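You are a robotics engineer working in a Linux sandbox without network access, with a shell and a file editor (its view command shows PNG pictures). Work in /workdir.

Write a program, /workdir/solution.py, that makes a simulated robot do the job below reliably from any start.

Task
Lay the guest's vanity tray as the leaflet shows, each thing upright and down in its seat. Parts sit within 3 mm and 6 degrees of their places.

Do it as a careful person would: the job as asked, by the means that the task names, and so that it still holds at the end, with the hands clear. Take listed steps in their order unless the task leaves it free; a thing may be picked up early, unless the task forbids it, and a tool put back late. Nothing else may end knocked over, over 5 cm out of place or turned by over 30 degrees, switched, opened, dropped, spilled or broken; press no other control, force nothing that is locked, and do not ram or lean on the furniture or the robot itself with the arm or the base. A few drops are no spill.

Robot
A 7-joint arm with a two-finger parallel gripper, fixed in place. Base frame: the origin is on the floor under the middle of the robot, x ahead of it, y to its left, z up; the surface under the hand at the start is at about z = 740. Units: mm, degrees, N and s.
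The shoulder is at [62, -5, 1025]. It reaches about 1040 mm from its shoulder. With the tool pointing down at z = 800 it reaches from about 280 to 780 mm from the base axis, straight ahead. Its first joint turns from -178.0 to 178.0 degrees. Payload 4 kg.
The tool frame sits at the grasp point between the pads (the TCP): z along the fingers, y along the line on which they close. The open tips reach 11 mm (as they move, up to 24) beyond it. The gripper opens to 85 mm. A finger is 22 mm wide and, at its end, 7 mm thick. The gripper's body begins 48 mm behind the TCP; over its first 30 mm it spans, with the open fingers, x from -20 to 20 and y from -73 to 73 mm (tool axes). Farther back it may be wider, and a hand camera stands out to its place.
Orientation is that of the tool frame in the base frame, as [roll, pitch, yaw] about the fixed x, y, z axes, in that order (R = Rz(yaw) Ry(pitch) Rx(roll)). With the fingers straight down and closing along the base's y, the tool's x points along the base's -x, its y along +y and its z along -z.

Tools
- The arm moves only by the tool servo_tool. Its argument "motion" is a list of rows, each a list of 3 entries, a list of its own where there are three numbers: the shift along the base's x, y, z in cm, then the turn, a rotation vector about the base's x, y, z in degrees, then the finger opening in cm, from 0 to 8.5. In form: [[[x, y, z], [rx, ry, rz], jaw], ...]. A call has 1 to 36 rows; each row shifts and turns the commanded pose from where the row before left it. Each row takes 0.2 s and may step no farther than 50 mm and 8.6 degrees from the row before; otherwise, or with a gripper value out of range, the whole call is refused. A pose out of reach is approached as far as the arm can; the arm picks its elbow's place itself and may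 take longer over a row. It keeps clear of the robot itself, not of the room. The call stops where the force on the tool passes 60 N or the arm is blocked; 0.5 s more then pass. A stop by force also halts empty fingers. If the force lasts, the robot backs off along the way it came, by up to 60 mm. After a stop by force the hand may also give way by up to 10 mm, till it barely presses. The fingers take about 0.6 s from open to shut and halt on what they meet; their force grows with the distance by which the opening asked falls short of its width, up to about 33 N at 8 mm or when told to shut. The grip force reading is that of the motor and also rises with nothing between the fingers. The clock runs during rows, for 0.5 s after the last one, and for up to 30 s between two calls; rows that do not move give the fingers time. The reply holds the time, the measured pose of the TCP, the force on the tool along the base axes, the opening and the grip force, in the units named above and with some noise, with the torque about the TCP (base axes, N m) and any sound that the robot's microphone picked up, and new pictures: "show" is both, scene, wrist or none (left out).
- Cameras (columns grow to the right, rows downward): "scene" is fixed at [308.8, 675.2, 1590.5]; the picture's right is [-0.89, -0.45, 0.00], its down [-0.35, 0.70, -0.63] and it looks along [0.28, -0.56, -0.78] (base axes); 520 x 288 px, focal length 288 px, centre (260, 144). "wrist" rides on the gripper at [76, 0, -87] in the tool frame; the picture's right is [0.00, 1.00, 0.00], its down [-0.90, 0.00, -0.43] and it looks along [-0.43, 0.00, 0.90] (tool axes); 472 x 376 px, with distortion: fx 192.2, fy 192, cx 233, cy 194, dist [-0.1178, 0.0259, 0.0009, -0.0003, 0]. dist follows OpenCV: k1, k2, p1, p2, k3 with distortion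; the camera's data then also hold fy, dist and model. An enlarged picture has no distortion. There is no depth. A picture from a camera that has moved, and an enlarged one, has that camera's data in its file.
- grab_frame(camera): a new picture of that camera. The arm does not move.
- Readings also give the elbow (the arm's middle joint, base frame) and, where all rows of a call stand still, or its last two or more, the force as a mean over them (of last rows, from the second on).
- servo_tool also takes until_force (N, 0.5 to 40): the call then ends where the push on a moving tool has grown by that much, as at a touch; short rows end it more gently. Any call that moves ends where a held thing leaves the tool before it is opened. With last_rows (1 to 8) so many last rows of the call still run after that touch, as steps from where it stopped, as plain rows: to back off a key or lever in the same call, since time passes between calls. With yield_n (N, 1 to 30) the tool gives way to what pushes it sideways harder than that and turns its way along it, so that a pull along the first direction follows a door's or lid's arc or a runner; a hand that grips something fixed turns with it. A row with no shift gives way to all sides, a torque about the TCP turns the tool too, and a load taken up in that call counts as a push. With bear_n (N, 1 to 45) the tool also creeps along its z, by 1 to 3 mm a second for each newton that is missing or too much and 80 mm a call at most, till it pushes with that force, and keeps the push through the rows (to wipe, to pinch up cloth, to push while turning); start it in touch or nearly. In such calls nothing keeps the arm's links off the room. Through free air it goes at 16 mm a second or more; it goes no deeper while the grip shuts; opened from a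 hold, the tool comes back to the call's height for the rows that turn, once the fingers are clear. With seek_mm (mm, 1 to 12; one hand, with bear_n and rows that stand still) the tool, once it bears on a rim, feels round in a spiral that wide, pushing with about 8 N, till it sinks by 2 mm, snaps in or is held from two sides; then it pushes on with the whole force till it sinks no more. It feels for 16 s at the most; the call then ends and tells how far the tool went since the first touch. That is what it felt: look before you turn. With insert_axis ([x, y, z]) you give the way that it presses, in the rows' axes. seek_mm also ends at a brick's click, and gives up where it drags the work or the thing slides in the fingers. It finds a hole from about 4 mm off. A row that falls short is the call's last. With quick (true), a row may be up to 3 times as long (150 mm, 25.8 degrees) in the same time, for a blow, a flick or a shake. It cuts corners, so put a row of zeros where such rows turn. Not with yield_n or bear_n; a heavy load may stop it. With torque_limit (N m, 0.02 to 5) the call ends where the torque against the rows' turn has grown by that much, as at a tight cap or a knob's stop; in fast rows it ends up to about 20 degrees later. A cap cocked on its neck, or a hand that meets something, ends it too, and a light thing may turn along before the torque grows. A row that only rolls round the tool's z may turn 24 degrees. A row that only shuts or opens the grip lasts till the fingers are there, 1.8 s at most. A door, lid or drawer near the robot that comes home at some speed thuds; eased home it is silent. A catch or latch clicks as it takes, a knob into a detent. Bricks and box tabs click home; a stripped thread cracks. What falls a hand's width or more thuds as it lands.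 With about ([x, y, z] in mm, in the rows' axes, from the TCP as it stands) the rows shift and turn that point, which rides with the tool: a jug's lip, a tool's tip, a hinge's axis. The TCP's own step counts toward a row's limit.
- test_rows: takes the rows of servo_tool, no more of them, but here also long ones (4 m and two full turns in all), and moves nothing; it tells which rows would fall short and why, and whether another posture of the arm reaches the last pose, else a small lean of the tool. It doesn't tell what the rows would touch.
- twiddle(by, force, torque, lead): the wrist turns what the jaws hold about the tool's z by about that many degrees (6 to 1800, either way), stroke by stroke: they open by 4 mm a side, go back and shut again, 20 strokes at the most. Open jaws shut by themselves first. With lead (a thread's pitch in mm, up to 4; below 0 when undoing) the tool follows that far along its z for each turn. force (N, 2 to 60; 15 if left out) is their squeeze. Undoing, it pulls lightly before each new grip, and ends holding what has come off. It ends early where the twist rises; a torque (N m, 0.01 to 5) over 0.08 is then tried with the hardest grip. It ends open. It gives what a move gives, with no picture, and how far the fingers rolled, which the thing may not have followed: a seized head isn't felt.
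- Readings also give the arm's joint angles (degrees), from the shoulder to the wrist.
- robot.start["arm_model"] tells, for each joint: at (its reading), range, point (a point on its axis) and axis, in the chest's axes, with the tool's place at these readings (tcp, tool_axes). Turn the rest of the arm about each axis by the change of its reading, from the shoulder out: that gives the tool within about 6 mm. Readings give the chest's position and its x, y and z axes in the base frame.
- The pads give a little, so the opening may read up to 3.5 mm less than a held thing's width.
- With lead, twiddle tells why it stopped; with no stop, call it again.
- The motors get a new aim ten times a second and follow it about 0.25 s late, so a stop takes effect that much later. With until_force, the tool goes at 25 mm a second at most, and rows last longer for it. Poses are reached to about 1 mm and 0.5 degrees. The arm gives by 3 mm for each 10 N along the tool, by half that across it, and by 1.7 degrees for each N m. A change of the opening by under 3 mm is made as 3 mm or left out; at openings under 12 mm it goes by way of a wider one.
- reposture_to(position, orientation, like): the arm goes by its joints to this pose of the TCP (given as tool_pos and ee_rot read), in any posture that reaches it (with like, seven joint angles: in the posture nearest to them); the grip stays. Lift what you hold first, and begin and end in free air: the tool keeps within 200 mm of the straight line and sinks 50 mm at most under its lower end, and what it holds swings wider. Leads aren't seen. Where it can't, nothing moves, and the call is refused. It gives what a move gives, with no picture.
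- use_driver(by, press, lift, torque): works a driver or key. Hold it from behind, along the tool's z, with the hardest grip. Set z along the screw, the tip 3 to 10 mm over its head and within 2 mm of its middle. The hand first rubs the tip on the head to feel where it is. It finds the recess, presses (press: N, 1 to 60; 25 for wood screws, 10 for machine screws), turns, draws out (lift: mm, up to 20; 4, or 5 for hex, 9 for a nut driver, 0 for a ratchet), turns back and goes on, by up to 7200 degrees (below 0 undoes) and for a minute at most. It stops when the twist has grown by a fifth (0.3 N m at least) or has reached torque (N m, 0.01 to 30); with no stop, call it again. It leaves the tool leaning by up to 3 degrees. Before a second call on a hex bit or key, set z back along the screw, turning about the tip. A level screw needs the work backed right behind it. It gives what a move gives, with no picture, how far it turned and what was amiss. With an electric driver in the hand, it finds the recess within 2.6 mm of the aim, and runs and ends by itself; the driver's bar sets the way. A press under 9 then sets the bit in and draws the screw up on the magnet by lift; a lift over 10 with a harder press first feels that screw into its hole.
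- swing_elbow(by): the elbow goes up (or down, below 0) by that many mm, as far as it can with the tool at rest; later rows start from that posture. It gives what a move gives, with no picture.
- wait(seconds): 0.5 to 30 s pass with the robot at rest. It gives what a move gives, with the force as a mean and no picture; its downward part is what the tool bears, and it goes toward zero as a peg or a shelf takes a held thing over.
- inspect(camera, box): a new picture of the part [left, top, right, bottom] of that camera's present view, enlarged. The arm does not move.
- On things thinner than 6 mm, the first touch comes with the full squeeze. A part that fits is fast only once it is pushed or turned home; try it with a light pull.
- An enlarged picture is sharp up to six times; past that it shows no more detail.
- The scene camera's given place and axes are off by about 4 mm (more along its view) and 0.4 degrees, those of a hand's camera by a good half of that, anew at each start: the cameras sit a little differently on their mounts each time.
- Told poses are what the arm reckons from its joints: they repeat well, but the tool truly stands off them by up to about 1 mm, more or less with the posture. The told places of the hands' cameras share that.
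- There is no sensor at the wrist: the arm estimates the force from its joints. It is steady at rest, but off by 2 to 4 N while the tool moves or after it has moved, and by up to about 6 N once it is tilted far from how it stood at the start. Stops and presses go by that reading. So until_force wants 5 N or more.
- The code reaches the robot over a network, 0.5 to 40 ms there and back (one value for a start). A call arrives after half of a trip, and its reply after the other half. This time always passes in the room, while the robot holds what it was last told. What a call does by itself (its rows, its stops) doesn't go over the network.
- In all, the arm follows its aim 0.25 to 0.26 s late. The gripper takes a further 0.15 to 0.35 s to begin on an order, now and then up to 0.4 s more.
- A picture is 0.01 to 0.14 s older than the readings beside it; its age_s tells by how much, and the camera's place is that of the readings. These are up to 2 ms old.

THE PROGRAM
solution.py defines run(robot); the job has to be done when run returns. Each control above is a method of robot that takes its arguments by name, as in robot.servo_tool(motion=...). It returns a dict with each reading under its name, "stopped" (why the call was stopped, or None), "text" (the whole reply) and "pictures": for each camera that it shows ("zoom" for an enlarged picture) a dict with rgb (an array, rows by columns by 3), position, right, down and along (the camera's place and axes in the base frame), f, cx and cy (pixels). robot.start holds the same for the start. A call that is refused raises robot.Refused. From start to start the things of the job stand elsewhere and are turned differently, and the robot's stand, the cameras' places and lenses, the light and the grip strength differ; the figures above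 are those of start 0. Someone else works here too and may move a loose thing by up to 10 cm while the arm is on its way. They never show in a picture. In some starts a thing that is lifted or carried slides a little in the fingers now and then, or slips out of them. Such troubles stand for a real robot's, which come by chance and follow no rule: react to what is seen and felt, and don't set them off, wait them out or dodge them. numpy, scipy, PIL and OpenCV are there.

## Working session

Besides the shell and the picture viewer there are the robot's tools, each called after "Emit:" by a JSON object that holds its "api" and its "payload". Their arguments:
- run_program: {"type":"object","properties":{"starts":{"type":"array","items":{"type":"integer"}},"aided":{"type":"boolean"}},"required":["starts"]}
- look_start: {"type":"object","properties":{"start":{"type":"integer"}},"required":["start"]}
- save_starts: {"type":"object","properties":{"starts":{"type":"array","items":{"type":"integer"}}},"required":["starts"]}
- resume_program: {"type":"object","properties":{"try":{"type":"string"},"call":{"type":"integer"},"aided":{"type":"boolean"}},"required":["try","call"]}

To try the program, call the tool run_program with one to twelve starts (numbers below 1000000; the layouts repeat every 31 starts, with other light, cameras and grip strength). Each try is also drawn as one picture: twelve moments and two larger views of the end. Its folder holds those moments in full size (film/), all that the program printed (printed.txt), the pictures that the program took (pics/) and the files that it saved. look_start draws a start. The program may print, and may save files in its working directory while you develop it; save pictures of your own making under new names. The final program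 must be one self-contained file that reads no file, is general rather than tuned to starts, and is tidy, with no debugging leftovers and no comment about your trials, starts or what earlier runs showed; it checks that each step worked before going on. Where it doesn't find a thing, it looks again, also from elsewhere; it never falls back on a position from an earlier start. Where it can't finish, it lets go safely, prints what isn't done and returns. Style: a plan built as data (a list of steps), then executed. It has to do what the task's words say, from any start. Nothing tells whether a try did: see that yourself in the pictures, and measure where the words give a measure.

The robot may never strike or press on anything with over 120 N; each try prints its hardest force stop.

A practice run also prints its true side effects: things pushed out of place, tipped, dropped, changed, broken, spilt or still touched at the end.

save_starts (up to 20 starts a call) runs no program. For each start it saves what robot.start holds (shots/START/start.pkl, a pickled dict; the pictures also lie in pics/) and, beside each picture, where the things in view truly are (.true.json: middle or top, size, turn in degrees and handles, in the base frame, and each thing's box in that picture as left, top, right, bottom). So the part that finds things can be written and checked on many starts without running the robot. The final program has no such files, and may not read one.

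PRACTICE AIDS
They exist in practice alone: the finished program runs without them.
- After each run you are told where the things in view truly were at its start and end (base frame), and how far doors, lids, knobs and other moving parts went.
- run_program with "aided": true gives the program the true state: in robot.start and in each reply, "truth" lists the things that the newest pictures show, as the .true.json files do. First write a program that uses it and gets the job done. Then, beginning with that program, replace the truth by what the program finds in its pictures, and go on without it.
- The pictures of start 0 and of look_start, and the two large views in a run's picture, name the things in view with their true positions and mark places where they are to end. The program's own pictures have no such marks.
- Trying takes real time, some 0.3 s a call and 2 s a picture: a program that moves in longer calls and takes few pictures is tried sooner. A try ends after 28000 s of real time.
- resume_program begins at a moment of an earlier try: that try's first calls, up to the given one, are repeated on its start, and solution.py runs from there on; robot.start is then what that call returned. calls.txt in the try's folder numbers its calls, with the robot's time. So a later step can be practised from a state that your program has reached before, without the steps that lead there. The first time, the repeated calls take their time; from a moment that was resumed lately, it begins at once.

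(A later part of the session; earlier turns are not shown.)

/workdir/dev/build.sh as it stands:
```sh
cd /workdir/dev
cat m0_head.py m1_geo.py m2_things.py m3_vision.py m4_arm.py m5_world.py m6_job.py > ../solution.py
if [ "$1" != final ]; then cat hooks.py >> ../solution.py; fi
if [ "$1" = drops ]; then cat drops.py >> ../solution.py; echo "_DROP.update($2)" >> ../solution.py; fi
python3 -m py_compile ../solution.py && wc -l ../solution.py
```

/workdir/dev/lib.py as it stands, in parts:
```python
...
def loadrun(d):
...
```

```bash
cd /workdir; grep -v -e "fit " -e "spot " -e " pic " runs/047_start9/dbg.txt | cut -c1-150 | sed -n 8,110p
```

```text
  #9 t=73 13 [641.5, 235.8, 904.1] [180.0, 0.1, 22.0] F [-1.2, -2.3, -0.3] op 85.3 J25,50,8,54,-6,75,3  
  #11 t=76 13 [598.3, 259.1, 904.4] [180.0, 0.1, 102.3] F [-0.5, -0.8, -0.2] op 85.3 J21,46,-8,63,6,70,72  
seated divider strip
   NOTE seated false divider strip
lay divider strip
trace divider strip
  #13 t=81 10 [549.4, 402.9, 904.1] [-179.8, 0.1, 161.4] F [-1.0, -2.6, -0.3] op 85.3 J31,53,-21,51,17,78,112  
  #15 t=84 14 [582.2, 422.6, 904.1] [176.6, -3.7, 81.7] F [0.8, -1.1, -0.1] op 85.3 J36,53,-5,48,5,73,40  
  #17 t=88 15 [616.6, 376.8, 905.0] [-176.6, -3.5, -8.5] F [0.6, -0.4, -1.8] op 85.3 J38,53,12,48,-11,74,-37  
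  #19 t=91 14 [589.9, 349.1, 903.8] [-179.8, 0.0, -88.7] F [2.8, -2.0, -2.0] op 85.3 J44,52,28,53,-22,78,-110  
move_aside divider strip
approach divider strip
  #21 t=99 15 [591.5, 388.9, 903.8] [179.7, 0.0, 8.8] F [-0.4, -2.5, -0.7] op 59.8 J39,55,8,42,-6,81,-24  
  #22 t=100 1 [591.2, 390.4, 905.0] [179.7, 0.0, 8.7] F [-0.7, -1.9, -0.3] op 59.8 J39,55,8,42,-6,82,-24  
  #24 t=102 6 [591.3, 389.3, 771.9] [-179.6, 0.0, 8.7] F [0.3, -2.0, -0.4] op 59.8 J39,62,9,53,-9,64,-22  
  #25 t=102 1 [592.0, 390.3, 772.6] [-179.6, 0.0, 8.7] F [-0.5, -1.9, -0.7] op 59.8 J39,62,9,52,-9,64,-22  
  #27 t=104 3 until=8 [591.6, 391.3, 771.5] [-179.4, -0.2, 9.0] F [-0.2, -2.8, 1.0] op 60.5 J39,62,9,53,-9,64,-22 stopped in row 3: 
MISHAP approach the fingers met something on the way to the divider strip
free_hand
  #28 t=105 1 [590.9, 390.8, 770.3] [179.9, -0.1, 9.0] F [-1.6, -3.2, -3.4] op 70.4 J40,63,9,52,-9,64,-22  
  #29 t=107 8 [591.6, 390.6, 904.5] [179.9, -0.1, 8.9] F [1.6, -1.8, -0.7] op 70.4 J39,55,9,42,-8,81,-23  
take_stock
  #30 t=111 16 [488.8, -178.2, 1019.4] [179.8, -19.8, -20.2] F [1.0, -2.0, -0.9] op 85.3 J-2,10,25,104,-8,46,10  
  #32 t=113 8 [512.7, 90.9, 1018.6] [179.5, -20.0, 10.0] F [1.2, -1.5, 1.2] op 85.3 J22,9,12,105,-1,45,0  
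  #34 t=116 8 [398.2, 334.3, 1019.9] [179.9, -20.2, 40.0] F [0.7, -2.1, -1.5] op 85.3 J43,11,-3,102,4,46,-8  
review
  #36 t=120 18 [627.8, 187.8, 903.7] [179.8, 0.1, -58.0] F [-1.2, -1.2, -2.4] op 85.3 J27,46,19,64,-15,72,-66  
  #38 t=124 13 [642.2, 235.2, 904.2] [179.9, 0.1, 22.1] F [0.1, -1.8, -0.4] op 85.3 J22,50,1,54,-1,75,0  
  #40 t=127 13 [597.4, 258.4, 903.8] [179.8, 0.1, 101.8] F [2.0, -1.5, -2.4] op 85.3 J17,46,-17,64,13,70,67  
lay divider strip
trace divider strip
  #42 t=130 10 [550.8, 403.7, 904.5] [-179.7, 0.1, 161.2] F [0.7, -1.4, -1.5] op 85.3 J28,54,-29,50,24,79,109  
  #44 t=133 14 [586.0, 422.9, 904.3] [176.3, -3.3, 81.6] F [-0.3, -0.8, -0.4] op 85.3 J34,54,-12,46,11,74,37  
  #46 t=137 15 [621.3, 375.7, 903.8] [-176.6, -3.7, -8.8] F [-0.2, -1.5, -1.3] op 85.3 J35,53,4,47,-3,74,-40  
  #48 t=140 14 [592.6, 348.6, 904.1] [-179.8, 0.0, -88.8] F [0.7, -1.1, -0.6] op 85.3 J41,52,20,52,-16,77,-113  
move_aside divider strip
slide_clear divider strip
  #50 t=148 15 [488.4, -179.0, 1020.2] [179.9, -20.1, -19.7] F [1.5, -0.9, 0.0] op 85.3 J-20,9,3,104,-2,45,5  
  #52 t=150 8 [511.7, 90.1, 1019.9] [179.8, -20.1, 9.9] F [1.2, -2.4, -0.1] op 85.3 J2,9,-11,104,4,45,-5  
  #54 t=152 8 [398.7, 334.3, 1019.8] [-179.9, -19.7, 39.9] F [0.1, -1.5, -0.6] op 85.3 J25,13,-24,101,11,47,-15  
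way_out divider strip
   NOTE way out [48.3, -12.9, 0.0]
  #56 t=155 8 [590.9, 390.3, 904.2] [179.8, 0.1, 36.6] F [0.1, -2.7, 0.5] op 0.0 J30,57,-17,42,14,82,-6  
  #57 t=160 9 until=10 [591.1, 390.3, 780.6] [179.8, 0.1, 36.5] F [1.5, -1.9, -1.2] op 0.0 J29,63,-18,51,17,66,-8  
  #58 t=163 9 until=16 [591.7, 390.8, 770.1] [179.9, -0.1, 36.5] F [-0.6, -2.8, 7.6] op 0.0 J29,64,-17,51,17,65,-8  
  #59 t=166 12 until=16 [638.8, 378.6, 770.1] [-179.8, -0.3, 33.2] F [-4.0, -1.4, 6.8] op 0.0 J28,69,-17,39,16,72,-6  
      MOVED divider strip [638.0, 379.0, 743.0] yaw -174.0 tilt 90 [740.0, 746.0] was [591.0, 391.0, 743.0]
  #60 t=166 1 [639.0, 377.2, 769.9] [-179.9, -0.2, 33.2] F [-1.5, -1.5, -1.0] op 0.0 J28,69,-17,39,16,72,-6  
  #61 t=168 8 [635.0, 374.3, 905.3] [-179.9, -0.2, 33.3] F [-0.9, -1.6, -2.4] op 0.0 J29,62,-17,29,15,88,-4  
trace divider strip
  #62 t=173 19 [599.5, 391.6, 905.2] [-179.6, 0.1, 157.8] F [1.5, -3.8, 0.1] op 85.3 J26,61,-36,37,31,87,110  
  #64 t=176 14 [635.3, 409.8, 904.3] [176.4, -3.3, 78.3] F [1.2, -1.5, -0.8] op 85.3 J30,62,-23,32,21,82,35  
  #66 t=180 15 [667.6, 361.0, 905.7] [-176.5, -3.6, -12.2] F [0.2, -0.8, -2.2] op 85.3 J27,61,-12,32,11,81,-46  
  #68 t=183 14 [637.8, 335.0, 905.6] [-179.9, -0.2, -92.1] F [1.0, -2.1, -0.5] op 85.3 J30,57,1,38,0,83,-121  
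move_aside divider strip
approach divider strip
  #70 t=191 16 [634.5, 374.7, 905.2] [179.8, -0.1, 6.0] F [0.9, -1.4, -2.5] op 60.5 J30,62,-12,28,11,89,-30  
  #72 t=193 6 [639.4, 377.6, 772.6] [179.8, -0.1, 5.9] F [-0.7, -1.0, -1.1] op 60.5 J29,69,-14,38,14,73,-32  
  #74 t=195 3 until=8 [638.8, 376.7, 764.9] [-179.9, 0.2, 6.4] F [0.5, -1.9, 0.1] op 60.5 J28,70,-14,38,14,72,-31  
take divider strip
  #75 t=196 1 [638.9, 376.4, 764.8] [-179.9, 0.2, 6.4] F [0.3, -1.4, -0.8] op 36.0 J28,70,-14,38,14,72,-31  
      MOVED divider strip [639.0, 376.0, 743.0] yaw -174.0 tilt 90 [740.0, 746.0] was [638.0, 378.0, 743.0]
tip_over divider strip
  #76 t=199 12 [635.5, 373.8, 905.3] [-179.9, 0.2, 6.4] F [0.5, -1.8, -2.9] op 36.0 J29,63,-14,28,12,89,-30  
      TRUTH divider strip [635.0, 374.0, 883.0] yaw -174.0 tilt 90 [880.0, 886.0] was [639.0, 376.0, 743.0]
  #77 t=203 18 [470.6, 305.3, 1020.8] [-179.9, -0.1, 123.1] F [2.0, -2.9, -1.9] op 36.0 J13,35,-43,71,23,82,68  
      TRUTH divider strip [471.0, 305.0, 999.0] yaw -57.0 tilt 90 [995.0, 1002.0] was [635.0, 374.0, 883.0]
  #78 t=209 18 [654.2, 425.8, 1100.9] [64.8, 0.2, 123.4] F [3.5, -2.1, 1.2] op 36.0 J55,58,28,105,-15,-92,70  
      TRUTH divider strip [671.0, 436.0, 1110.0] yaw -56.0 tilt 25 [1092.0, 1128.0] was [471.0, 305.0, 999.0]
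  #79 t=210 1 [654.2, 425.7, 1099.9] [64.7, 0.1, 123.3] F [2.4, -2.5, 0.9] op 43.9 J55,58,28,105,-15,-92,70  
      MOVED divider strip [652.0, 424.0, 1078.0] yaw -56.0 tilt 114 [1067.0, 1088.0] was [671.0, 436.0, 1110.0]
  #80 t=212 1 [654.2, 425.6, 1099.8] [64.7, 0.1, 123.3] F [2.5, -2.6, 1.1] op 5.4 J55,58,28,105,-15,-92,70  
      MOVED divider strip [645.0, 419.0, 1095.0] yaw -56.0 tilt 115 [1084.0, 1106.0] was [652.0, 424.0, 1078.0]
  #81 t=216 18 [470.7, 305.6, 1020.1] [-179.9, 0.1, 123.1] F [1.7, 0.1, -1.1] op 5.4 J30,29,-9,72,5,78,82  
      TRUTH divider strip [471.0, 305.0, 1029.0] yaw -57.0 tilt 0 [1011.0, 1048.0] was [645.0, 419.0, 1095.0]
free_hand
set_down
  #82 t=217 3 [470.7, 305.4, 1045.4] [180.0, 0.1, 123.0] F [0.1, -3.4, -1.5] op 5.4 J30,29,-10,68,5,82,82  
      TRUTH divider strip [471.0, 305.0, 1055.0] yaw -57.0 tilt 0 [1036.0, 1073.0] was [471.0, 305.0, 1029.0]
  #83 t=223 23 [514.2, -274.5, 1045.6] [-179.7, 0.2, -31.3] F [-0.6, -1.1, -0.6] op 5.4 J-15,32,31,64,-16,86,12  
      TRUTH divider strip [514.0, -275.0, 1055.0] yaw 149.0 tilt 0 [1036.0, 1073.0] was [471.0, 305.0, 1055.0]
  #84 t=234 25 until=10 [514.6, -274.1, 778.1] [-179.7, 0.2, -31.2] F [0.8, -1.7, -1.1] op 5.4 J-16,49,26,88,-26,49,21  
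      TRUTH divider strip [514.0, -274.0, 787.0] yaw 149.0 tilt 0 [769.0, 806.0] was [514.0, -275.0, 1055.0]
  #85 t=236 10 until=6 [514.2, -274.0, 764.4] [-179.7, 0.2, -31.2] F [0.7, -2.1, 1.7] op 5.4 J-16,50,25,88,-27,47,21 stopped in row 9: 
      TRUTH divider strip [514.0, -274.0, 773.0] yaw 149.0 tilt 0 [755.0, 792.0] was [514.0, -274.0, 787.0]
let_sink
  #86 t=237 1 [514.3, -274.1, 764.5] [-179.7, 0.2, -31.2] F [1.0, -1.8, 1.8] op 10.9 J-16,50,25,88,-27,47,21  
      MOVED divider strip [513.0, -273.0, 758.0] yaw 149.0 tilt 0 [740.0, 776.0] was [514.0, -274.0, 773.0]
  #87 t=238 1 [514.2, -274.1, 764.4] [-179.7, 0.2, -31.2] F [0.9, -1.9, 1.8] op 6.1 J-16,50,25,88,-27,47,21  
let_go
  #88 t=239 1 [514.2, -274.1, 764.4] [-179.7, 0.2, -31.2] F [0.8, -2.0, 1.3] op 16.0 J-16,50,25,88,-27,47,21  
  #89 t=241 7 [515.0, -274.7, 815.5] [-179.7, 0.2, -31.2] F [0.9, -0.1, -2.6] op 16.0 J-15,45,27,86,-24,53,19  
  #90 t=243 6 [514.7, -274.7, 905.5] [-179.7, -0.1, -31.2] F [1.2, -1.0, -1.3] op 85.3 J-14,38,29,81,-20,64,16  
trace divider strip
  #91 t=247 19 [481.9, -289.3, 904.6] [-180.0, -0.1, -156.1] F [1.3, -1.0, -0.5] op 85.3 J-1,45,61,86,-41,72,-88  
  #93 t=251 13 [524.1, -310.0, 904.2] [179.5, 0.1, -76.3] F [1.2, -1.7, -0.1] op 85.3 J-12,44,40,74,-28,71,-22  
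  #95 t=254 15 [548.3, -266.7, 905.4] [179.7, -0.1, 13.8] F [-0.4, -2.5, -2.2] op 85.3 J-18,40,19,75,-13,65,52  
  #97 t=257 13 [511.9, -240.6, 904.2] [179.9, 0.1, 93.8] F [1.2, -0.4, -0.6] op 85.3 J-28,34,0,85,0,59,121  
grasp_for_seat divider strip
   -> lean 0 opening 30 target [600.9, 221.8, 746.0] yaw -98.6 tilt 0.0
approach divider strip
  #99 t=265 19 [513.5, -274.3, 904.8] [-179.9, 0.0, -31.2] F [0.7, -1.7, -0.8] op 29.6 J-13,38,30,82,-20,64,16  
  #101 t=267 4 [514.0, -273.9, 806.8] [-179.9, 0.1, -31.1] F [-0.2, -1.7, -0.1] op 29.6 J-15,46,26,87,-24,51,19  
```

View /workdir/runs/047_start9/film.png

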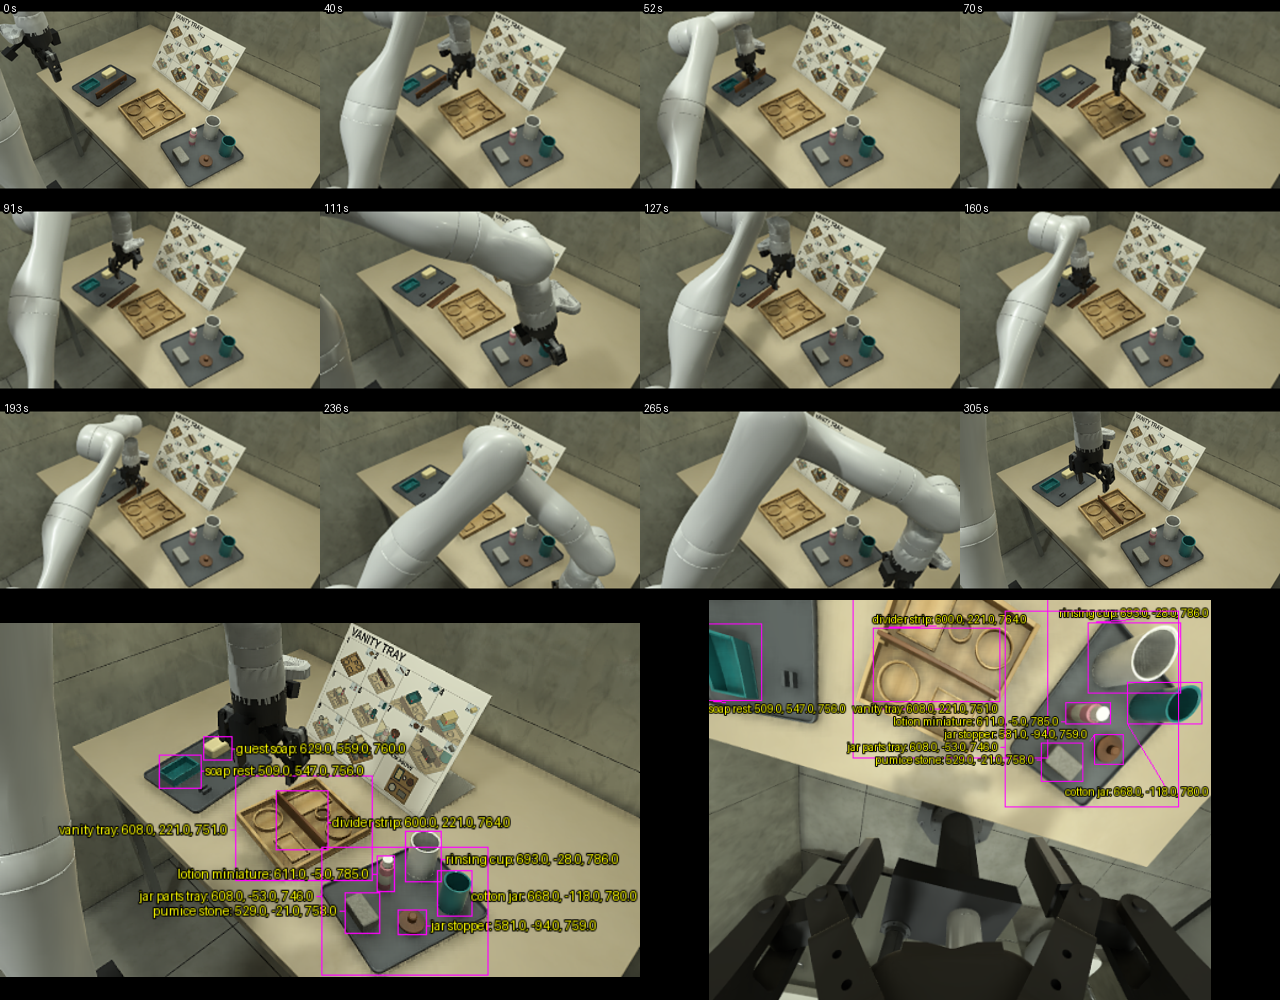

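```bash
cd /workdir; cat dev/m0_head.py dev/m2_things.py; bash dev/build.sh drops "dict(parts=['strip'], p=1, far=1, seed=5)"
```

```text
"""Lays the guest's vanity tray in the order of its leaflet.

Things are found by colour and outline, then measured by fitting their edges. Each part is measured
again in the fingers, in one picture with its seat, lowered under a force guard, and checked after it
is let go. Units are mm, degrees and N; a pose is a 4 x 4 matrix in the base frame.
"""
from dataclasses import dataclass
from functools import cached_property
from itertools import product

import cv2
import numpy as np
from scipy.optimize import least_squares
from scipy.spatial.transform import Rotation

UP = np.array([0.0, 0.0, 1.0])
TABLE_Z = 740.0
FLOORS = {"table": TABLE_Z, "slate": TABLE_Z + 4, "wood": TABLE_Z + 6}    # what a part may stand on, by its colour
RIM_Z = TABLE_Z + 14    # the top of a parts tray's rim


class Mishap(Exception):
    """A step did not go as planned."""


# ---------------------------------------------------------------- the things and the plan

@dataclass
class Thing:
    """A shape with its origin in the middle of its foot."""
    solids: list
    colours: dict       # how much each colour speaks for it
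    period: float       # the turn about its own z after which it is the same; 0 if it is round
    ways: tuple = ()    # rotation vectors of the ways in which it can lie on its side

    @cached_property
    def hull(self):
        return np.vstack([solid.hull for solid in self.solids])

    @cached_property
    def core(self):
        """Points spread through its body."""
        return np.vstack([share * solid.hull + (1 - share) * solid.hull.mean(0)
                          for solid in self.solids for share in (0.5, 0.85)])

    @cached_property
    def height(self):
        return self.hull[:, 2].max()

    @cached_property
    def middle(self):
        return self.height / 2 * UP

    @cached_property
    def radius(self):
        return np.linalg.norm(self.hull - self.middle, axis=1).max()

    @cached_property
    def flip(self):
        """The turn that swaps its ends."""
        return pose(self.height * UP, turn(180, 0, 0))

    def tipping(self, heading):
        """The tilt toward a heading beyond which it falls over."""
        spread = (self.hull - self.hull.mean(0)) @ turn(0, 0, heading)
        heights = [-(spread @ turn(0, tilt, 0)[2]).min() for tilt in range(0, 180, 2)]
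        return 2 * np.argmax(np.diff(heights) < -0.05)

    def resting(self, x, y, z, axes):
        """Its pose with these axes, its middle over (x, y) and its lowest point at z."""
        middle = axes @ self.middle
        return pose((x - middle[0], y - middle[1], z - (self.hull @ axes[2]).min()), axes)


TRAY, LEAFLET = "vanity tray", "leaflet"
THINGS = {
    TRAY: Thing([Solid((101.8, 106.7), 0, 22, (95.2, 100.2), floor=6.4),
                 Solid((30.75, 43.75), 6.4, 14.4, (27.75, 40.75), lead=1.4, at=(-50, 51)),
                 Solid((36.75, 21.75), 6.4, 14.4, (33.75, 18.75), lead=1.4, at=(42, -56)),
                 Solid(17.25, 6.4, 17.8, 13.75, lead=0.9, at=(3, 51)),
                 Solid(28.25, 6.4, 17.8, 24.75, lead=0.9, at=(59, 51)),
                 Solid(32.25, 6.4, 17.8, 28.75, lead=0.9, at=(-50, -56)),
                 *[Solid((4, 2.7), 6.4, 22, at=(x, y)) for x in (-91, 91) for y in (-0.75, -13.25)]],
                {"wood": 1, "yellow": 0, "brown": 0.3, "teal": 0, "pink": 0, "pale": 0, "black": 0}, 360),
    LEAFLET: Thing([Solid((210, 1.5), 0, 300)], {"paper": 1, "pale": -0.3}, 360),
    "divider strip": Thing([Solid((93.7, 2.7), 0, 35.8)], {"brown": 1}, 180, ((90, 0, 0),)),
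    "soap rest": Thing([Solid((27.1, 40.1), 0, 23.5, (23.7, 37.3), floor=3)],
                       {"teal": 1, "pale": 0, "paper": 0.3, "slate": -0.5}, 180, ((90, 0, 0), (0, 90, 0))),
    "guest soap": Thing([Solid((21, 34), 0, 32, rounding=7.5)], {"yellow": 1}, 180, ((0, 90, 0), (90, 0, 0))),
    "lotion miniature": Thing([Solid(13.1, 0, 63.6, rounding=0.8), Solid(9.5, 65, 81.6, rounding=0.8)],
                              {"pink": 2, "pale": 0.4, "paper": 0.6}, 0, ((90, 0, 0),)),
    "cotton jar": Thing([Solid(23.9, 0, 71.7, 20.5, floor=6, lead=1)],
                        {"teal": 1, "yellow": -0.2, "black": 0}, 0, ((90, 0, 0),)),
    "jar stopper": Thing([Solid(19.8, 0, 8), Solid(24.4, 8, 14.4, rounding=1.2), Solid(8.1, 14.4, 29.5, rounding=2)],
                         {"brown": 1}, 0, ((135, 0, 0), (60, 0, 0))),
    "pumice stone": Thing([Solid((33.2, 18), 0, 27.6, rounding=5)], {"pale": 1, "paper": 1}, 180, ((90, 0, 0), (0, 90, 0))),
    "rinsing cup": Thing([Solid(28, 0, 84.6, 24.5, floor=6, lead=1)],
                         {"pale": 1, "paper": 1, "black": 0}, 0, ((90, 0, 0),)),
}


@dataclass
class Step:
    """One picture of the leaflet."""
    part: str
    base: str           # what it is put into
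    seat: tuple         # where its foot comes to stand, in the base's frame
    depth: float        # how far the seat's rim stands above that
    across: float       # the direction in the part's frame along which the fingers close
    width: float        # the part's width there
    tips: float         # how far above its foot the finger tips end
    play: float = 0.8   # how far it can shift in its seat
    tight: bool = False     # whether it has to be pressed home


PLAN = [
    Step("divider strip", TRAY, (0, -7, 6), depth=16, across=90, width=6, tips=10),
    Step("soap rest", TRAY, (-50, 51, 6), depth=8.5, across=0, width=54, tips=12.5),
    Step("guest soap", "soap rest", (0, 0, 4), depth=19.5, across=0, width=42, tips=15, play=2.7),
    Step("lotion miniature", TRAY, (3, 51, 6), depth=12, across=0, width=26, tips=38),
    Step("cotton jar", TRAY, (59, 51, 6), depth=12, across=0, width=48, tips=42),
    Step("jar stopper", "cotton jar", (0, 0, 64), depth=8, across=0, width=16, tips=16, tight=True),
    Step("pumice stone", TRAY, (42, -56, 6), depth=8.5, across=90, width=36, tips=11),
    Step("rinsing cup", TRAY, (-50, -56, 6), depth=12, across=0, width=56, tips=54),
]
STEPS = {step.part: step for step in PLAN}


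# ---------------------------------------------------------------- the hand's shape

FINGER_LENGTH = 46.0    # farther back from the tips, the links are in the way


def tip_reach(opening):
    """How far the finger tips reach beyond the TCP."""
    return np.sqrt(57.15 ** 2 - (opening / 2 - 5.5) ** 2) - 32.9


def hand_solids(opening):
    """What the hand hides from its camera, in the tool frame."""
    tip, half = tip_reach(opening), opening / 2
    solids = [Solid((30, 75), -100, -62)]
    for side in (-1, 1):
        solids += [Solid((11, 4), tip - 45, tip, at=(0, side * (half + 4))),
                   Solid((12, 5), tip - 45, tip - 17, at=(0, side * (half + 12))),
                   Solid((19, 14), -70, tip - 39, at=(0, side * (half + 15))),
                   Solid((19, 35), -70, tip - 52, at=(0, side * (min(half, 13) + 35)))]
    return solids


def hand_points(opening):
    """Points on the hand's skin in the tool frame, and the room that each should be given."""
    tip, half = tip_reach(opening), opening / 2
    found = []
    for back, thickness, wide, room in ((0, 7.5, 11, 1), (9, 7.5, 11, 1), (18, 12, 11, 2), (28, 15, 12, 3),
                                        (38, 24, 19, 4), (50, 30, 20, 5)):
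        found += [(x, side * (half + out), tip - back, room)
                  for x in (-wide, 0, wide) for side in (-1, 1) for out in (0, thickness / 2, thickness)]
    found += [(x, y, -48, 6) for x in (-20, 0, 20) for y in np.linspace(-73, 73, 11)]
    found += [(x, y, z, 8) for x in (-80, -60, -40, 40, 60, 78, 95) for y in (-18, 0, 18) for z in (-72, -110)]
    found += [(x, y, -150, 10) for x in (60, 85) for y in (-45, 0, 45)]
    found += [(47 * np.cos(a), 47 * np.sin(a), z, 10)
              for a in np.arange(12) * np.pi / 6 for z in (-75, -120, -170, -230, -310)]
    found = np.array(found)
    return found[:, :3], found[:, 3]


def lowest_tip(hand, opening):
    return carry(hand, hand_points(opening)[0])[:, 2].min()


1931 ../solution.py
```

Emit:
{"api": "run_program", "payload": {"starts": [3,9,14,20,25,29], "aided": true}}

```text
start 3: the program ran to its end; ended at 590 s after 326 calls; force stops 0; side effects: none; picture: runs/048_start3/film.png
truly, at the start (base frame, mm): vanity tray middle [639.0, 122.0, 751.0], turned -85.0 degrees; divider strip middle [615.0, 351.0, 762.0], turned 178.0 degrees; soap rest middle [558.0, 443.0, 756.0], turned -92.0 degrees; guest soap middle [678.0, 438.0, 760.0], turned -92.0 degrees; lotion miniature middle [675.0, -144.0, 785.0], turned -84.0 degrees; cotton jar middle [769.0, -230.0, 780.0], turned -84.0 degrees; jar stopper middle [679.0, -238.0, 759.0], turned -84.0 degrees; pumice stone middle [604.0, -189.0, 758.0], turned -84.0 degrees; rinsing cup middle [760.0, -136.0, 786.0], turned -84.0 degrees; jar parts tray middle [690.0, -190.0, 746.0], turned -84.0 degrees
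truly, at the end (base frame, mm): vanity tray middle [640.0, 122.0, 751.0], turned -85.0 degrees; divider strip middle [633.0, 121.0, 764.0], turned -85.0 degrees; soap rest middle [686.0, 175.0, 758.0], turned -85.0 degrees; guest soap middle [686.0, 175.0, 766.0], turned -85.0 degrees; lotion miniature middle [692.0, 123.0, 787.0], turned -65.0 degrees; cotton jar middle [697.0, 68.0, 782.0], turned 41.0 degrees; jar stopper middle [697.0, 68.0, 825.0], turned -64.0 degrees; pumice stone middle [589.0, 76.0, 760.0], turned 95.0 degrees; rinsing cup middle [580.0, 166.0, 788.0], turned -50.0 degrees; soap parts tray middle [617.0, 405.0, 748.0], turned -92.0 degrees
Trouble: dropped on purpose.
The tray is laid.

start 9: the program ran to its end; ended at 459 s after 254 calls; force stops 0; side effects: none; picture: runs/048_start9/film.png
truly, at the start (base frame, mm): vanity tray middle [608.0, 221.0, 751.0], turned -99.0 degrees; divider strip middle [578.0, 463.0, 762.0], turned -174.0 degrees; soap rest middle [509.0, 547.0, 756.0], turned -84.0 degrees; guest soap middle [629.0, 559.0, 760.0], turned -84.0 degrees; lotion miniature middle [611.0, -5.0, 785.0], turned -106.0 degrees; cotton jar middle [668.0, -118.0, 780.0], turned -106.0 degrees; jar stopper middle [581.0, -94.0, 759.0], turned -106.0 degrees; pumice stone middle [529.0, -21.0, 758.0], turned -106.0 degrees; rinsing cup middle [693.0, -28.0, 786.0], turned -106.0 degrees; soap parts tray middle [573.0, 518.0, 748.0], turned -84.0 degrees
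truly, at the end (base frame, mm): vanity tray middle [609.0, 221.0, 751.0], turned -99.0 degrees; divider strip middle [602.0, 222.0, 764.0], turned -99.0 degrees; soap rest middle [666.0, 263.0, 758.0], turned -99.0 degrees; guest soap middle [666.0, 264.0, 766.0], turned -98.0 degrees; lotion miniature middle [660.0, 212.0, 787.0], turned -69.0 degrees; cotton jar middle [652.0, 156.0, 782.0], turned -99.0 degrees; jar stopper middle [652.0, 155.0, 825.0], turned -69.0 degrees; pumice stone middle [548.0, 188.0, 760.0], turned -99.0 degrees; rinsing cup middle [561.0, 279.0, 788.0], turned -84.0 degrees; jar parts tray middle [608.0, -53.0, 746.0], turned -106.0 degrees
Trouble: dropped on purpose.
The tray is laid.

start 14: the program ran to its end; ended at 422 s after 213 calls; force stops 0; side effects: none; picture: runs/048_start14/film.png
truly, at the start (base frame, mm): vanity tray middle [587.0, 120.0, 751.0], turned -94.0 degrees; divider strip middle [551.0, 305.0, 762.0], turned 179.0 degrees; soap rest middle [493.0, 395.0, 756.0], turned -91.0 degrees; guest soap middle [613.0, 394.0, 760.0], turned -91.0 degrees; lotion miniature middle [610.0, -104.0, 785.0], turned -80.0 degrees; cotton jar middle [709.0, -183.0, 780.0], turned -80.0 degrees; jar stopper middle [621.0, -198.0, 759.0], turned -80.0 degrees; pumice stone middle [542.0, -153.0, 758.0], turned -80.0 degrees; rinsing cup middle [694.0, -90.0, 786.0], turned -80.0 degrees; soap parts tray middle [552.0, 360.0, 748.0], turned -91.0 degrees
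truly, at the end (base frame, mm): vanity tray middle [587.0, 120.0, 751.0], turned -94.0 degrees; divider strip middle [842.0, 352.0, 743.0], turned -80.0 degrees; soap rest middle [493.0, 395.0, 756.0], turned -91.0 degrees; guest soap middle [613.0, 394.0, 760.0], turned -91.0 degrees; lotion miniature middle [610.0, -104.0, 785.0], turned -80.0 degrees; cotton jar middle [709.0, -183.0, 780.0], turned -80.0 degrees; jar stopper middle [621.0, -198.0, 759.0], turned -80.0 degrees; pumice stone middle [542.0, -153.0, 758.0], turned -80.0 degrees; rinsing cup middle [694.0, -90.0, 786.0], turned -80.0 degrees; jar parts tray middle [627.0, -149.0, 746.0], turned -80.0 degrees; soap parts tray middle [552.0, 360.0, 748.0], turned -91.0 degrees
Trouble: dropped on purpose.
Trouble: the part slipped out of the fingers.
Trouble: there is no room to take the divider strip.
Trouble: there is no room to take the divider strip.
Trouble: there is no room to take the divider strip.
Trouble: there is no room to take the divider strip.
Trouble: there is no room to take the divider strip.
Not laid: divider strip, soap rest, guest soap, lotion miniature, cotton jar, jar stopper, pumice stone, rinsing cup.

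start 20: the program ran to its end; ended at 518 s after 284 calls; force stops 0; side effects: none; picture: runs/048_start20/film.png
truly, at the start (base frame, mm): vanity tray middle [569.0, 196.0, 751.0], turned -88.0 degrees; divider strip middle [504.0, 453.0, 762.0], turned 155.0 degrees; soap rest middle [488.0, 560.0, 756.0], turned -115.0 degrees; guest soap middle [597.0, 510.0, 760.0], turned -115.0 degrees; lotion miniature middle [540.0, 16.0, 785.0], turned -88.0 degrees; cotton jar middle [628.0, -75.0, 780.0], turned -88.0 degrees; jar stopper middle [538.0, -78.0, 759.0], turned -88.0 degrees; pumice stone middle [466.0, -24.0, 758.0], turned -88.0 degrees; rinsing cup middle [625.0, 19.0, 786.0], turned -88.0 degrees; jar parts tray middle [552.0, -31.0, 746.0], turned -88.0 degrees
truly, at the end (base frame, mm): vanity tray middle [570.0, 196.0, 751.0], turned -88.0 degrees; divider strip middle [563.0, 196.0, 764.0], turned -88.0 degrees; soap rest middle [619.0, 249.0, 758.0], turned -88.0 degrees; guest soap middle [618.0, 249.0, 766.0], turned -87.0 degrees; lotion miniature middle [621.0, 195.0, 787.0], turned -71.0 degrees; cotton jar middle [624.0, 140.0, 782.0], turned 4.0 degrees; jar stopper middle [624.0, 140.0, 825.0], turned -55.0 degrees; pumice stone middle [515.0, 152.0, 760.0], turned 92.0 degrees; rinsing cup middle [512.0, 243.0, 788.0], turned -55.0 degrees; jar parts tray middle [552.0, -31.0, 746.0], turned -88.0 degrees; vanity tray leaflet middle [886.0, 149.0, 873.0], turned -71.0 degrees
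Trouble: dropped on purpose.
The tray is laid.

start 25: the program ran to its end; ended at 558 s after 294 calls; force stops 0; side effects: none; picture: runs/048_start25/film.png
truly, at the start (base frame, mm): vanity tray middle [716.0, 60.0, 751.0], turned -88.0 degrees; divider strip middle [713.0, 271.0, 762.0], turned -164.0 degrees; soap rest middle [631.0, 341.0, 756.0], turned -74.0 degrees; guest soap middle [746.0, 375.0, 760.0], turned -74.0 degrees; lotion miniature middle [675.0, -188.0, 785.0], turned -87.0 degrees; cotton jar middle [765.0, -278.0, 780.0], turned -87.0 degrees; jar stopper middle [675.0, -282.0, 759.0], turned -87.0 degrees; pumice stone middle [602.0, -229.0, 758.0], turned -87.0 degrees; rinsing cup middle [760.0, -184.0, 786.0], turned -87.0 degrees; jar parts tray middle [688.0, -235.0, 746.0], turned -87.0 degrees
truly, at the end (base frame, mm): vanity tray middle [718.0, 59.0, 751.0], turned -87.0 degrees; divider strip middle [711.0, 59.0, 764.0], turned -87.0 degrees; soap rest middle [766.0, 111.0, 758.0], turned -87.0 degrees; guest soap middle [767.0, 111.0, 766.0], turned -87.0 degrees; lotion miniature middle [770.0, 59.0, 787.0], turned -69.0 degrees; cotton jar middle [772.0, 2.0, 782.0], turned 6.0 degrees; jar stopper middle [772.0, 2.0, 825.0], turned -54.0 degrees; pumice stone middle [665.0, 13.0, 760.0], turned -87.0 degrees; rinsing cup middle [660.0, 106.0, 788.0], turned -69.0 degrees; jar parts tray middle [688.0, -235.0, 746.0], turned -87.0 degrees
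Trouble: dropped on purpose.
Trouble: the part slipped out of the fingers.
The tray is laid.

start 29: the program ran to its end; ended at 389 s after 208 calls; force stops 0; side effects: vanity divider on the floor; picture: runs/048_start29/film.png
truly, at the start (base frame, mm): vanity tray middle [607.0, 134.0, 751.0], turned -93.0 degrees; divider strip middle [532.0, 323.0, 762.0], turned 171.0 degrees; soap rest middle [486.0, 421.0, 756.0], turned -99.0 degrees; guest soap middle [605.0, 403.0, 760.0], turned -99.0 degrees; lotion miniature middle [573.0, -109.0, 785.0], turned -81.0 degrees; cotton jar middle [671.0, -189.0, 780.0], turned -81.0 degrees; jar stopper middle [582.0, -202.0, 759.0], turned -81.0 degrees; pumice stone middle [504.0, -156.0, 758.0], turned -81.0 degrees; rinsing cup middle [657.0, -96.0, 786.0], turned -81.0 degrees; jar parts tray middle [590.0, -154.0, 746.0], turned -81.0 degrees
truly, at the end (base frame, mm): vanity tray middle [607.0, 134.0, 751.0], turned -93.0 degrees; divider strip middle [174.0, 166.0, 3.0], turned -18.0 degrees; soap rest middle [486.0, 421.0, 756.0], turned -99.0 degrees; guest soap middle [605.0, 403.0, 760.0], turned -99.0 degrees; lotion miniature middle [573.0, -109.0, 785.0], turned -81.0 degrees; cotton jar middle [671.0, -189.0, 780.0], turned -81.0 degrees; jar stopper middle [582.0, -202.0, 759.0], turned -81.0 degrees; pumice stone middle [504.0, -156.0, 758.0], turned -81.0 degrees; rinsing cup middle [657.0, -96.0, 786.0], turned -81.0 degrees; soap parts tray middle [540.0, 378.0, 748.0], turned -99.0 degrees; jar parts tray middle [590.0, -154.0, 746.0], turned -81.0 degrees
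Trouble: dropped on purpose.
Trouble: the part slipped out of the fingers.
Trouble: the divider strip does not show.
Trouble: the divider strip does not show.
Trouble: the divider strip does not show.
Trouble: the divider strip does not show.
Trouble: the divider strip does not show.
Not laid: divider strip, soap rest, guest soap, lotion miniature, cotton jar, jar stopper, pumice stone, rinsing cup.
```

```bash
cd /workdir; for s in 14 25 29; do echo "=== $s"; n=$(grep -n "MISHAP.*slipped" runs/048_start$s/dbg.txt | head -1 | cut -d: -f1); head -$((n+1)) runs/048_start$s/dbg.txt | grep -v -e "fit " -e "spot " -e " pic " | tail -17 | cut -c1-165; done
```

```text
=== 14
move_aside divider strip
approach divider strip
  #46 t=98 23 [553.4, 221.2, 904.3] [-180.0, 0.0, 50.4] F [-0.7, 1.2, 0.6] op 60.5 J20,38,-5,78,3,63,23  
  #48 t=100 4 [553.6, 220.8, 795.0] [-180.0, 0.0, 50.4] F [0.4, 1.8, -0.5] op 60.5 J21,46,-5,84,4,48,22  
  #50 t=101 3 until=8 [553.6, 220.6, 786.8] [-180.0, 0.0, 50.3] F [-0.1, -0.8, 0.9] op 60.5 J21,47,-5,85,5,47,22  
take divider strip
  #51 t=103 1 [553.6, 220.6, 786.8] [-180.0, 0.0, 50.3] F [0.1, -1.0, 0.7] op 35.8 J21,47,-5,85,5,47,22  
tip_over divider strip
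  #52 t=105 10 [552.9, 220.7, 905.5] [-180.0, 0.0, 50.3] F [0.1, 1.4, -1.3] op 35.8 J20,38,-6,78,4,63,23  
      TRUTH divider strip [553.0, 220.0, 884.0] yaw -129.0 tilt 90 [881.0, 887.0] was [553.0, 220.0, 765.0]
  #53 t=108 11 [511.4, 227.9, 1020.6] [179.9, 0.1, 114.3] F [0.3, 1.6, -2.9] op 35.8 J13,30,-23,73,11,78,78  
      TRUTH divider strip [512.0, 228.0, 999.0] yaw -65.0 tilt 90 [996.0, 1002.0] was [553.0, 220.0, 884.0]
  #54 t=111 18 [637.5, 285.4, 1070.4] [108.0, -0.1, 114.0] F [-1.2, 1.6, 1.6] op 26.2 J59,25,41,121,14,-35,62 stopped in row 12 
      STOP stopped in row 12: the held thing left the tool; the commanded pose is now the measured one
      TRUTH divider strip [842.0, 352.0, 743.0] yaw -80.0 tilt 90 [740.0, 746.0] was [512.0, 228.0, 999.0]
MISHAP tip_over the part slipped out of the fingers
free_hand
=== 25
  #46 t=107 15 [750.0, 41.4, 905.3] [-176.3, -3.3, -39.7] F [0.8, 0.3, -1.1] op 85.1 J0,57,-8,40,6,77,-45  
  #48 t=110 14 [714.2, 32.7, 905.2] [179.9, 0.2, -119.3] F [0.3, 0.4, -2.4] op 85.1 J5,54,7,44,-6,80,-119  
move_aside divider strip
approach divider strip
  #50 t=120 30 [728.0, 67.4, 905.0] [179.8, -5.0, 84.2] F [0.1, -1.1, -1.6] op 60.4 J-5,60,-33,39,24,83,70  
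  #52 t=122 4 [728.5, 68.1, 796.4] [179.9, -5.0, 84.1] F [-1.1, -0.7, -0.8] op 60.4 J-7,66,-31,47,25,70,68  
  #54 t=124 6 until=8 [728.4, 68.2, 779.0] [-179.9, -5.5, 84.1] F [-0.5, 0.6, 0.2] op 60.4 J-7,67,-31,48,25,68,68  
take divider strip
  #55 t=126 1 [729.3, 68.4, 781.6] [-180.0, -5.4, 84.1] F [-1.0, -0.7, 2.1] op 35.6 J-7,67,-31,48,25,68,68  
tip_over divider strip
  #56 t=128 11 [728.4, 68.8, 902.2] [-179.7, -5.2, 84.1] F [-0.3, -1.1, -3.2] op 35.6 J-5,61,-33,38,24,84,70  
      TRUTH divider strip [728.0, 70.0, 878.0] yaw -96.0 tilt 91 [867.0, 889.0] was [729.0, 70.0, 757.0]
  #57 t=130 26 [685.6, 65.7, 931.2] [-180.0, -4.1, 42.1] F [1.0, -0.9, -1.7] op 24.1 J-5,49,-25,56,17,74,27 stopped in row 8: 
      STOP stopped in row 8: the held thing left the tool; the commanded pose is now the measured one
      TRUTH divider strip [689.0, 75.0, 762.0] yaw -130.0 tilt 75 [754.0, 770.0] was [728.0, 70.0, 878.0]
MISHAP tip_over the part slipped out of the fingers
free_hand
=== 29
  #42 t=89 15 [602.9, 195.2, 904.3] [-179.9, 0.0, -22.1] F [2.2, 0.7, 0.2] op 85.1 J10,44,-19,69,14,68,-51  
  #44 t=92 13 [557.0, 171.3, 904.6] [-180.0, 0.1, -102.5] F [1.7, -0.2, 0.4] op 85.1 J19,36,0,82,0,61,-121  
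move_aside divider strip
approach divider strip
  #46 t=101 24 [558.8, 215.3, 904.4] [179.8, -0.2, 58.5] F [1.4, 0.6, 0.9] op 60.5 J2,44,-40,77,29,68,13  
  #48 t=102 4 [559.2, 214.9, 794.1] [179.9, 0.1, 58.4] F [1.5, 0.6, 1.2] op 60.5 J4,52,-35,83,34,54,9  
  #50 t=104 3 until=8 [559.5, 213.9, 787.0] [179.9, 0.1, 58.4] F [0.6, 1.0, -0.1] op 60.1 J4,53,-34,83,34,53,9  
take divider strip
  #51 t=105 1 [559.4, 213.9, 787.0] [179.9, 0.1, 58.4] F [0.8, 0.9, 0.0] op 36.1 J4,53,-34,83,34,53,9  
tip_over divider strip
  #52 t=108 10 [558.7, 214.1, 905.1] [179.9, 0.1, 58.4] F [1.1, 1.2, 0.7] op 36.1 J2,44,-39,77,29,68,13  
      TRUTH divider strip [559.0, 213.0, 883.0] yaw -122.0 tilt 90 [880.0, 886.0] was [560.0, 213.0, 765.0]
  #53 t=112 19 [514.3, 220.8, 1020.9] [-180.0, -0.1, -66.8] F [0.2, 0.5, 1.6] op 26.0 J17,28,-13,73,6,78,-97 stopped in row 19 
      STOP stopped in row 19: the held thing left the tool; the commanded pose is now the measured one
      TRUTH divider strip [352.0, 212.0, 751.0] yaw 98.0 tilt 123 [729.0, 773.0] was [559.0, 213.0, 883.0]
MISHAP tip_over the part slipped out of the fingers
free_hand
```

```bash
cd /workdir; cat slips.sh; grep -l "tip_over" runs/*/dbg.txt | wc -l; for f in $(grep -l "tip_over" runs/*/dbg.txt); do echo "$f $(grep -c '^tip_over' $f) $(grep -c 'MISHAP tip_over' $f)"; done
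```

```text
for d in /workdir/runs/$1*; do grep -B5 -A7 "MISHAP.*slipped" $d/dbg.txt | grep -e "^  #.*op" -e ^take -e ^put -e MOVED -e MISHAP | grep -B${2:-2} -A${3:-1} MISHAP | grep -v MISHAP | sed "s/^/$(basename $d) /" | cut -c1-140; done
15
runs/014_start3/dbg.txt 2 2
runs/018_start11/dbg.txt 1 0
runs/018_start13/dbg.txt 1 0
runs/018_start14/dbg.txt 3 2
runs/018_start15/dbg.txt 1 0
runs/019_start11/dbg.txt 1 0
runs/019_start13/dbg.txt 1 0
runs/019_start16/dbg.txt 1 0
runs/026_start103/dbg.txt 1 0
runs/026_start11/dbg.txt 1 0
runs/027_start99/dbg.txt 1 0
runs/047_start9/dbg.txt 1 0
runs/048_start14/dbg.txt 1 1
runs/048_start25/dbg.txt 2 1
runs/048_start29/dbg.txt 1 1
```

```bash
cd /workdir; for s in 3 14 25 29 9 20 11 13 15 16 99 103; do echo "start $s: runs $(ls -d runs/*_start$s | wc -l), with SLID/slip outside tip_over: $(grep -l -e SLID -e 'MISHAP put.*slipped' runs/*_start$s/dbg.txt 2>/dev/null | wc -l)"; done; for r in 014_start3 018_start14; do echo == $r; grep -v -e "fit " -e "spot " -e " pic " runs/$r/dbg.txt | grep -B9 "MISHAP tip_over" | cut -c1-150; done
```

```text
start 3: runs 5, with SLID/slip outside tip_over: 0
start 14: runs 7, with SLID/slip outside tip_over: 4
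start 25: runs 2, with SLID/slip outside tip_over: 0
start 29: runs 2, with SLID/slip outside tip_over: 0
start 9: runs 7, with SLID/slip outside tip_over: 3
start 20: runs 3, with SLID/slip outside tip_over: 0
start 11: runs 8, with SLID/slip outside tip_over: 0
start 13: runs 5, with SLID/slip outside tip_over: 0
start 15: runs 6, with SLID/slip outside tip_over: 1
start 16: runs 2, with SLID/slip outside tip_over: 2
start 99: runs 2, with SLID/slip outside tip_over: 1
start 103: runs 1, with SLID/slip outside tip_over: 0
== 014_start3
  #76 t=148 4 [613.8, 328.5, 788.2] [179.9, -0.8, -1.6] F [-0.3, 0.5, 3.0] op 60.0   
  #78 t=150 6 until=8 [614.2, 329.2, 771.5] [179.9, -0.8, -1.6] F [-0.8, 1.7, 0.3] op 60.0   
take divider strip
  #79 t=156 1 [614.6, 328.1, 771.8] [-180.0, -0.8, -1.6] F [0.7, -1.0, 0.6] op 37.6   
      TRUTH soap parts tray [617.0, 410.0, 748.0] yaw -92.0 tilt 0 [740.0, 756.0] was [617.0, 408.0, 748.0]
tip_over divider strip
  #80 t=159 11 [613.9, 328.8, 905.0] [-180.0, -0.8, -1.4] F [-1.1, -0.4, 0.4] op 25.9 [20.0, 56.0, -31.0, 49.0, 26.0, 80.0, -45.0]  
      TRUTH divider strip [615.0, 335.0, 755.0] yaw 179.0 tilt 117 [744.0, 766.0] was [615.0, 330.0, 754.0]
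      TRUTH guest soap [676.0, 445.0, 760.0] yaw -91.0 tilt 0 [744.0, 776.0] was [678.0, 443.0, 760.0]
MISHAP tip_over the part slipped out of the fingers
--
  #151 t=297 15 [614.4, 323.3, 903.3] [180.0, 0.3, -1.0] F [-0.1, 1.4, 0.7] op 60.0   
  #153 t=298 4 [614.5, 322.7, 788.2] [-179.9, -0.1, -0.6] F [0.7, 1.0, 1.6] op 60.0   
  #155 t=300 6 until=8 [614.8, 323.3, 772.2] [-179.8, -0.1, -0.7] F [-0.3, 0.7, 1.9] op 60.0   
take divider strip
  #156 t=306 1 [615.0, 322.8, 772.2] [-179.7, 0.0, -1.0] F [-0.3, -0.6, 2.3] op 37.6   
tip_over divider strip
  #157 t=308 11 [614.1, 323.5, 904.2] [179.9, 0.0, -0.4] F [-0.8, 2.7, -1.6] op 25.9 [14.0, 61.0, -53.0, 48.0, 45.0, 86.0, -51.0]  
      TRUTH divider strip [615.0, 330.0, 755.0] yaw 179.0 tilt 118 [744.0, 766.0] was [615.0, 325.0, 753.0]
      TRUTH guest soap [675.0, 443.0, 760.0] yaw -90.0 tilt 0 [744.0, 776.0] was [676.0, 441.0, 760.0]
MISHAP tip_over the part slipped out of the fingers
== 018_start14
  #48 t=99 4 [598.5, 134.4, 797.9] [-180.0, -5.3, 75.1] F [0.3, -0.4, 0.2] op 60.5 J1,48,-17,84,11,46,54  
  #50 t=101 6 until=8 [599.4, 134.2, 779.6] [-180.0, -5.3, 75.1] F [-0.4, -0.2, -0.3] op 60.5 J1,49,-16,84,11,44,54  
take divider strip
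  #51 t=102 1 [600.3, 133.7, 781.8] [179.7, -5.3, 75.6] F [0.7, -0.2, 1.8] op 35.5 J1,49,-16,84,11,44,55  
      TRUTH vanity tray [583.0, 121.0, 751.0] yaw -93.0 tilt 0 [740.0, 762.0] was [587.0, 120.0, 751.0]
tip_over divider strip
  #52 t=104 11 [599.1, 133.7, 863.3] [-179.9, -5.4, 75.6] F [1.1, 2.5, -0.6] op 22.1 J0,43,-18,80,9,55,56 stopped in row 8: 
      STOP stopped in row 8: the held thing left the tool; the commanded pose is now the measured one
      TRUTH divider strip [606.0, 133.0, 763.0] yaw -106.0 tilt 80 [750.0, 775.0] was [601.0, 136.0, 758.0]
MISHAP tip_over the part slipped out of the fingers
--
  #105 t=203 28 [604.1, 130.3, 904.7] [179.8, -5.5, 73.8] F [-0.3, 0.3, -0.6] op 60.5 J-13,47,-47,76,31,66,38  
  #107 t=205 4 [603.5, 132.0, 807.3] [179.9, -5.4, 73.8] F [-0.4, 1.1, 0.9] op 60.5 J-12,54,-43,82,37,54,34  
  #109 t=207 8 until=8 [603.2, 131.6, 778.8] [179.9, -5.4, 74.2] F [0.3, 1.5, 0.9] op 60.5 J-11,57,-42,83,39,51,34  
take divider strip
  #110 t=208 1 [604.3, 131.4, 780.3] [179.7, -5.5, 74.2] F [0.8, 1.0, 3.0] op 35.5 J-11,56,-42,83,39,51,34  
tip_over divider strip
  #111 t=211 11 [603.2, 131.1, 903.9] [179.8, -5.4, 74.2] F [0.4, 0.6, -1.3] op 26.2 J-13,47,-48,76,32,66,38 stopped in row 11 
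      STOP stopped in row 11: the held thing left the tool; the commanded pose is now the measured one
      TRUTH divider strip [619.0, 123.0, 763.0] yaw -101.0 tilt 90 [758.0, 768.0] was [605.0, 133.0, 763.0]
MISHAP tip_over the part slipped out of the fingers
```

```bash
cd /workdir; grep -v -e "fit " -e "spot " -e " pic " runs/048_start14/dbg.txt | sed -n '/MISHAP tip_over/,$p' | grep -v "^  #" | head -24 | cut -c1-150; python3 - <<'E'
import sys,os; sys.path.insert(0,'/workdir/dev'); os.chdir('/workdir/dev')
from lib import *
for r in ('048_start14','048_start29'):
    L=loadrun(r); print(r, np.round(L[-1]['table']).tolist())
E
```

```text
MISHAP tip_over the part slipped out of the fingers
free_hand
   NOTE reposture
take_stock
review
seated divider strip
   NOTE seated false divider strip
lay divider strip
trace divider strip
move_aside divider strip
slide_clear divider strip
   NOTE reposture
way_out divider strip
   NOTE way out None
   NOTE slide_clear false divider strip
   NOTE move_aside false divider strip
MISHAP lay there is no room to take the divider strip
free_hand
take_stock
review
lay divider strip
trace divider strip
move_aside divider strip
slide_clear divider strip
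048_start14 [[1097.0, -67.0], [995.0, 461.0], [991.0, 476.0], [971.0, 515.0], [958.0, 540.0], [933.0, 582.0], [927.0, 591.0], [889.0, 646.0], [883.0, 656.0], [852.0, 695.0], [816.0, 736.0], [805.0, 747.0], [793.0, 758.0], [780.0, 760.0], [708.0, 761.0], [417.0, 758.0], [374.0, 755.0], [370.0, 747.0], [366.0, 739.0], [364.0, 656.0], [364.0, 517.0], [369.0, -486.0], [369.0, -490.0], [370.0, -491.0], [370.0, -492.0], [372.0, -492.0], [373.0, -493.0], [375.0, -493.0], [377.0, -494.0], [378.0, -494.0], [386.0, -496.0], [388.0, -497.0], [390.0, -497.0], [447.0, -498.0], [540.0, -499.0], [700.0, -500.0], [728.0, -500.0], [732.0, -499.0], [1048.0, -332.0], [1050.0, -326.0], [1052.0, -319.0], [1055.0, -313.0], [1060.0, -295.0], [1065.0, -276.0], [1068.0, -264.0], [1072.0, -247.0], [1076.0, -229.0], [1082.0, -199.0], [1083.0, -193.0], [1086.0, -176.0], [1089.0, -152.0], [1094.0, -118.0], [1096.0, -94.0], [1097.0, -77.0]]
048_start29 [[1084.0, 174.0], [1084.0, 185.0], [1080.0, 206.0], [1076.0, 226.0], [1066.0, 269.0], [1063.0, 282.0], [1057.0, 304.0], [1050.0, 325.0], [1041.0, 353.0], [1039.0, 361.0], [1036.0, 369.0], [1030.0, 384.0], [1016.0, 420.0], [1014.0, 427.0], [1003.0, 450.0], [981.0, 496.0], [977.0, 505.0], [959.0, 538.0], [950.0, 554.0], [946.0, 562.0], [929.0, 589.0], [917.0, 607.0], [911.0, 616.0], [896.0, 637.0], [881.0, 658.0], [873.0, 669.0], [869.0, 673.0], [867.0, 674.0], [581.0, 740.0], [496.0, 743.0], [457.0, 743.0], [403.0, 743.0], [384.0, 743.0], [380.0, 740.0], [376.0, 737.0], [374.0, 736.0], [370.0, 733.0], [369.0, 732.0], [369.0, 730.0], [368.0, 728.0], [368.0, 700.0], [366.0, 433.0], [365.0, 23.0], [368.0, -485.0], [368.0, -490.0], [370.0, -493.0], [392.0, -514.0], [461.0, -515.0], [485.0, -515.0], [877.0, -516.0], [973.0, -512.0], [993.0, -472.0], [1031.0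, -376.0], [1049.0, -331.0], [1053.0, -310.0]]
```

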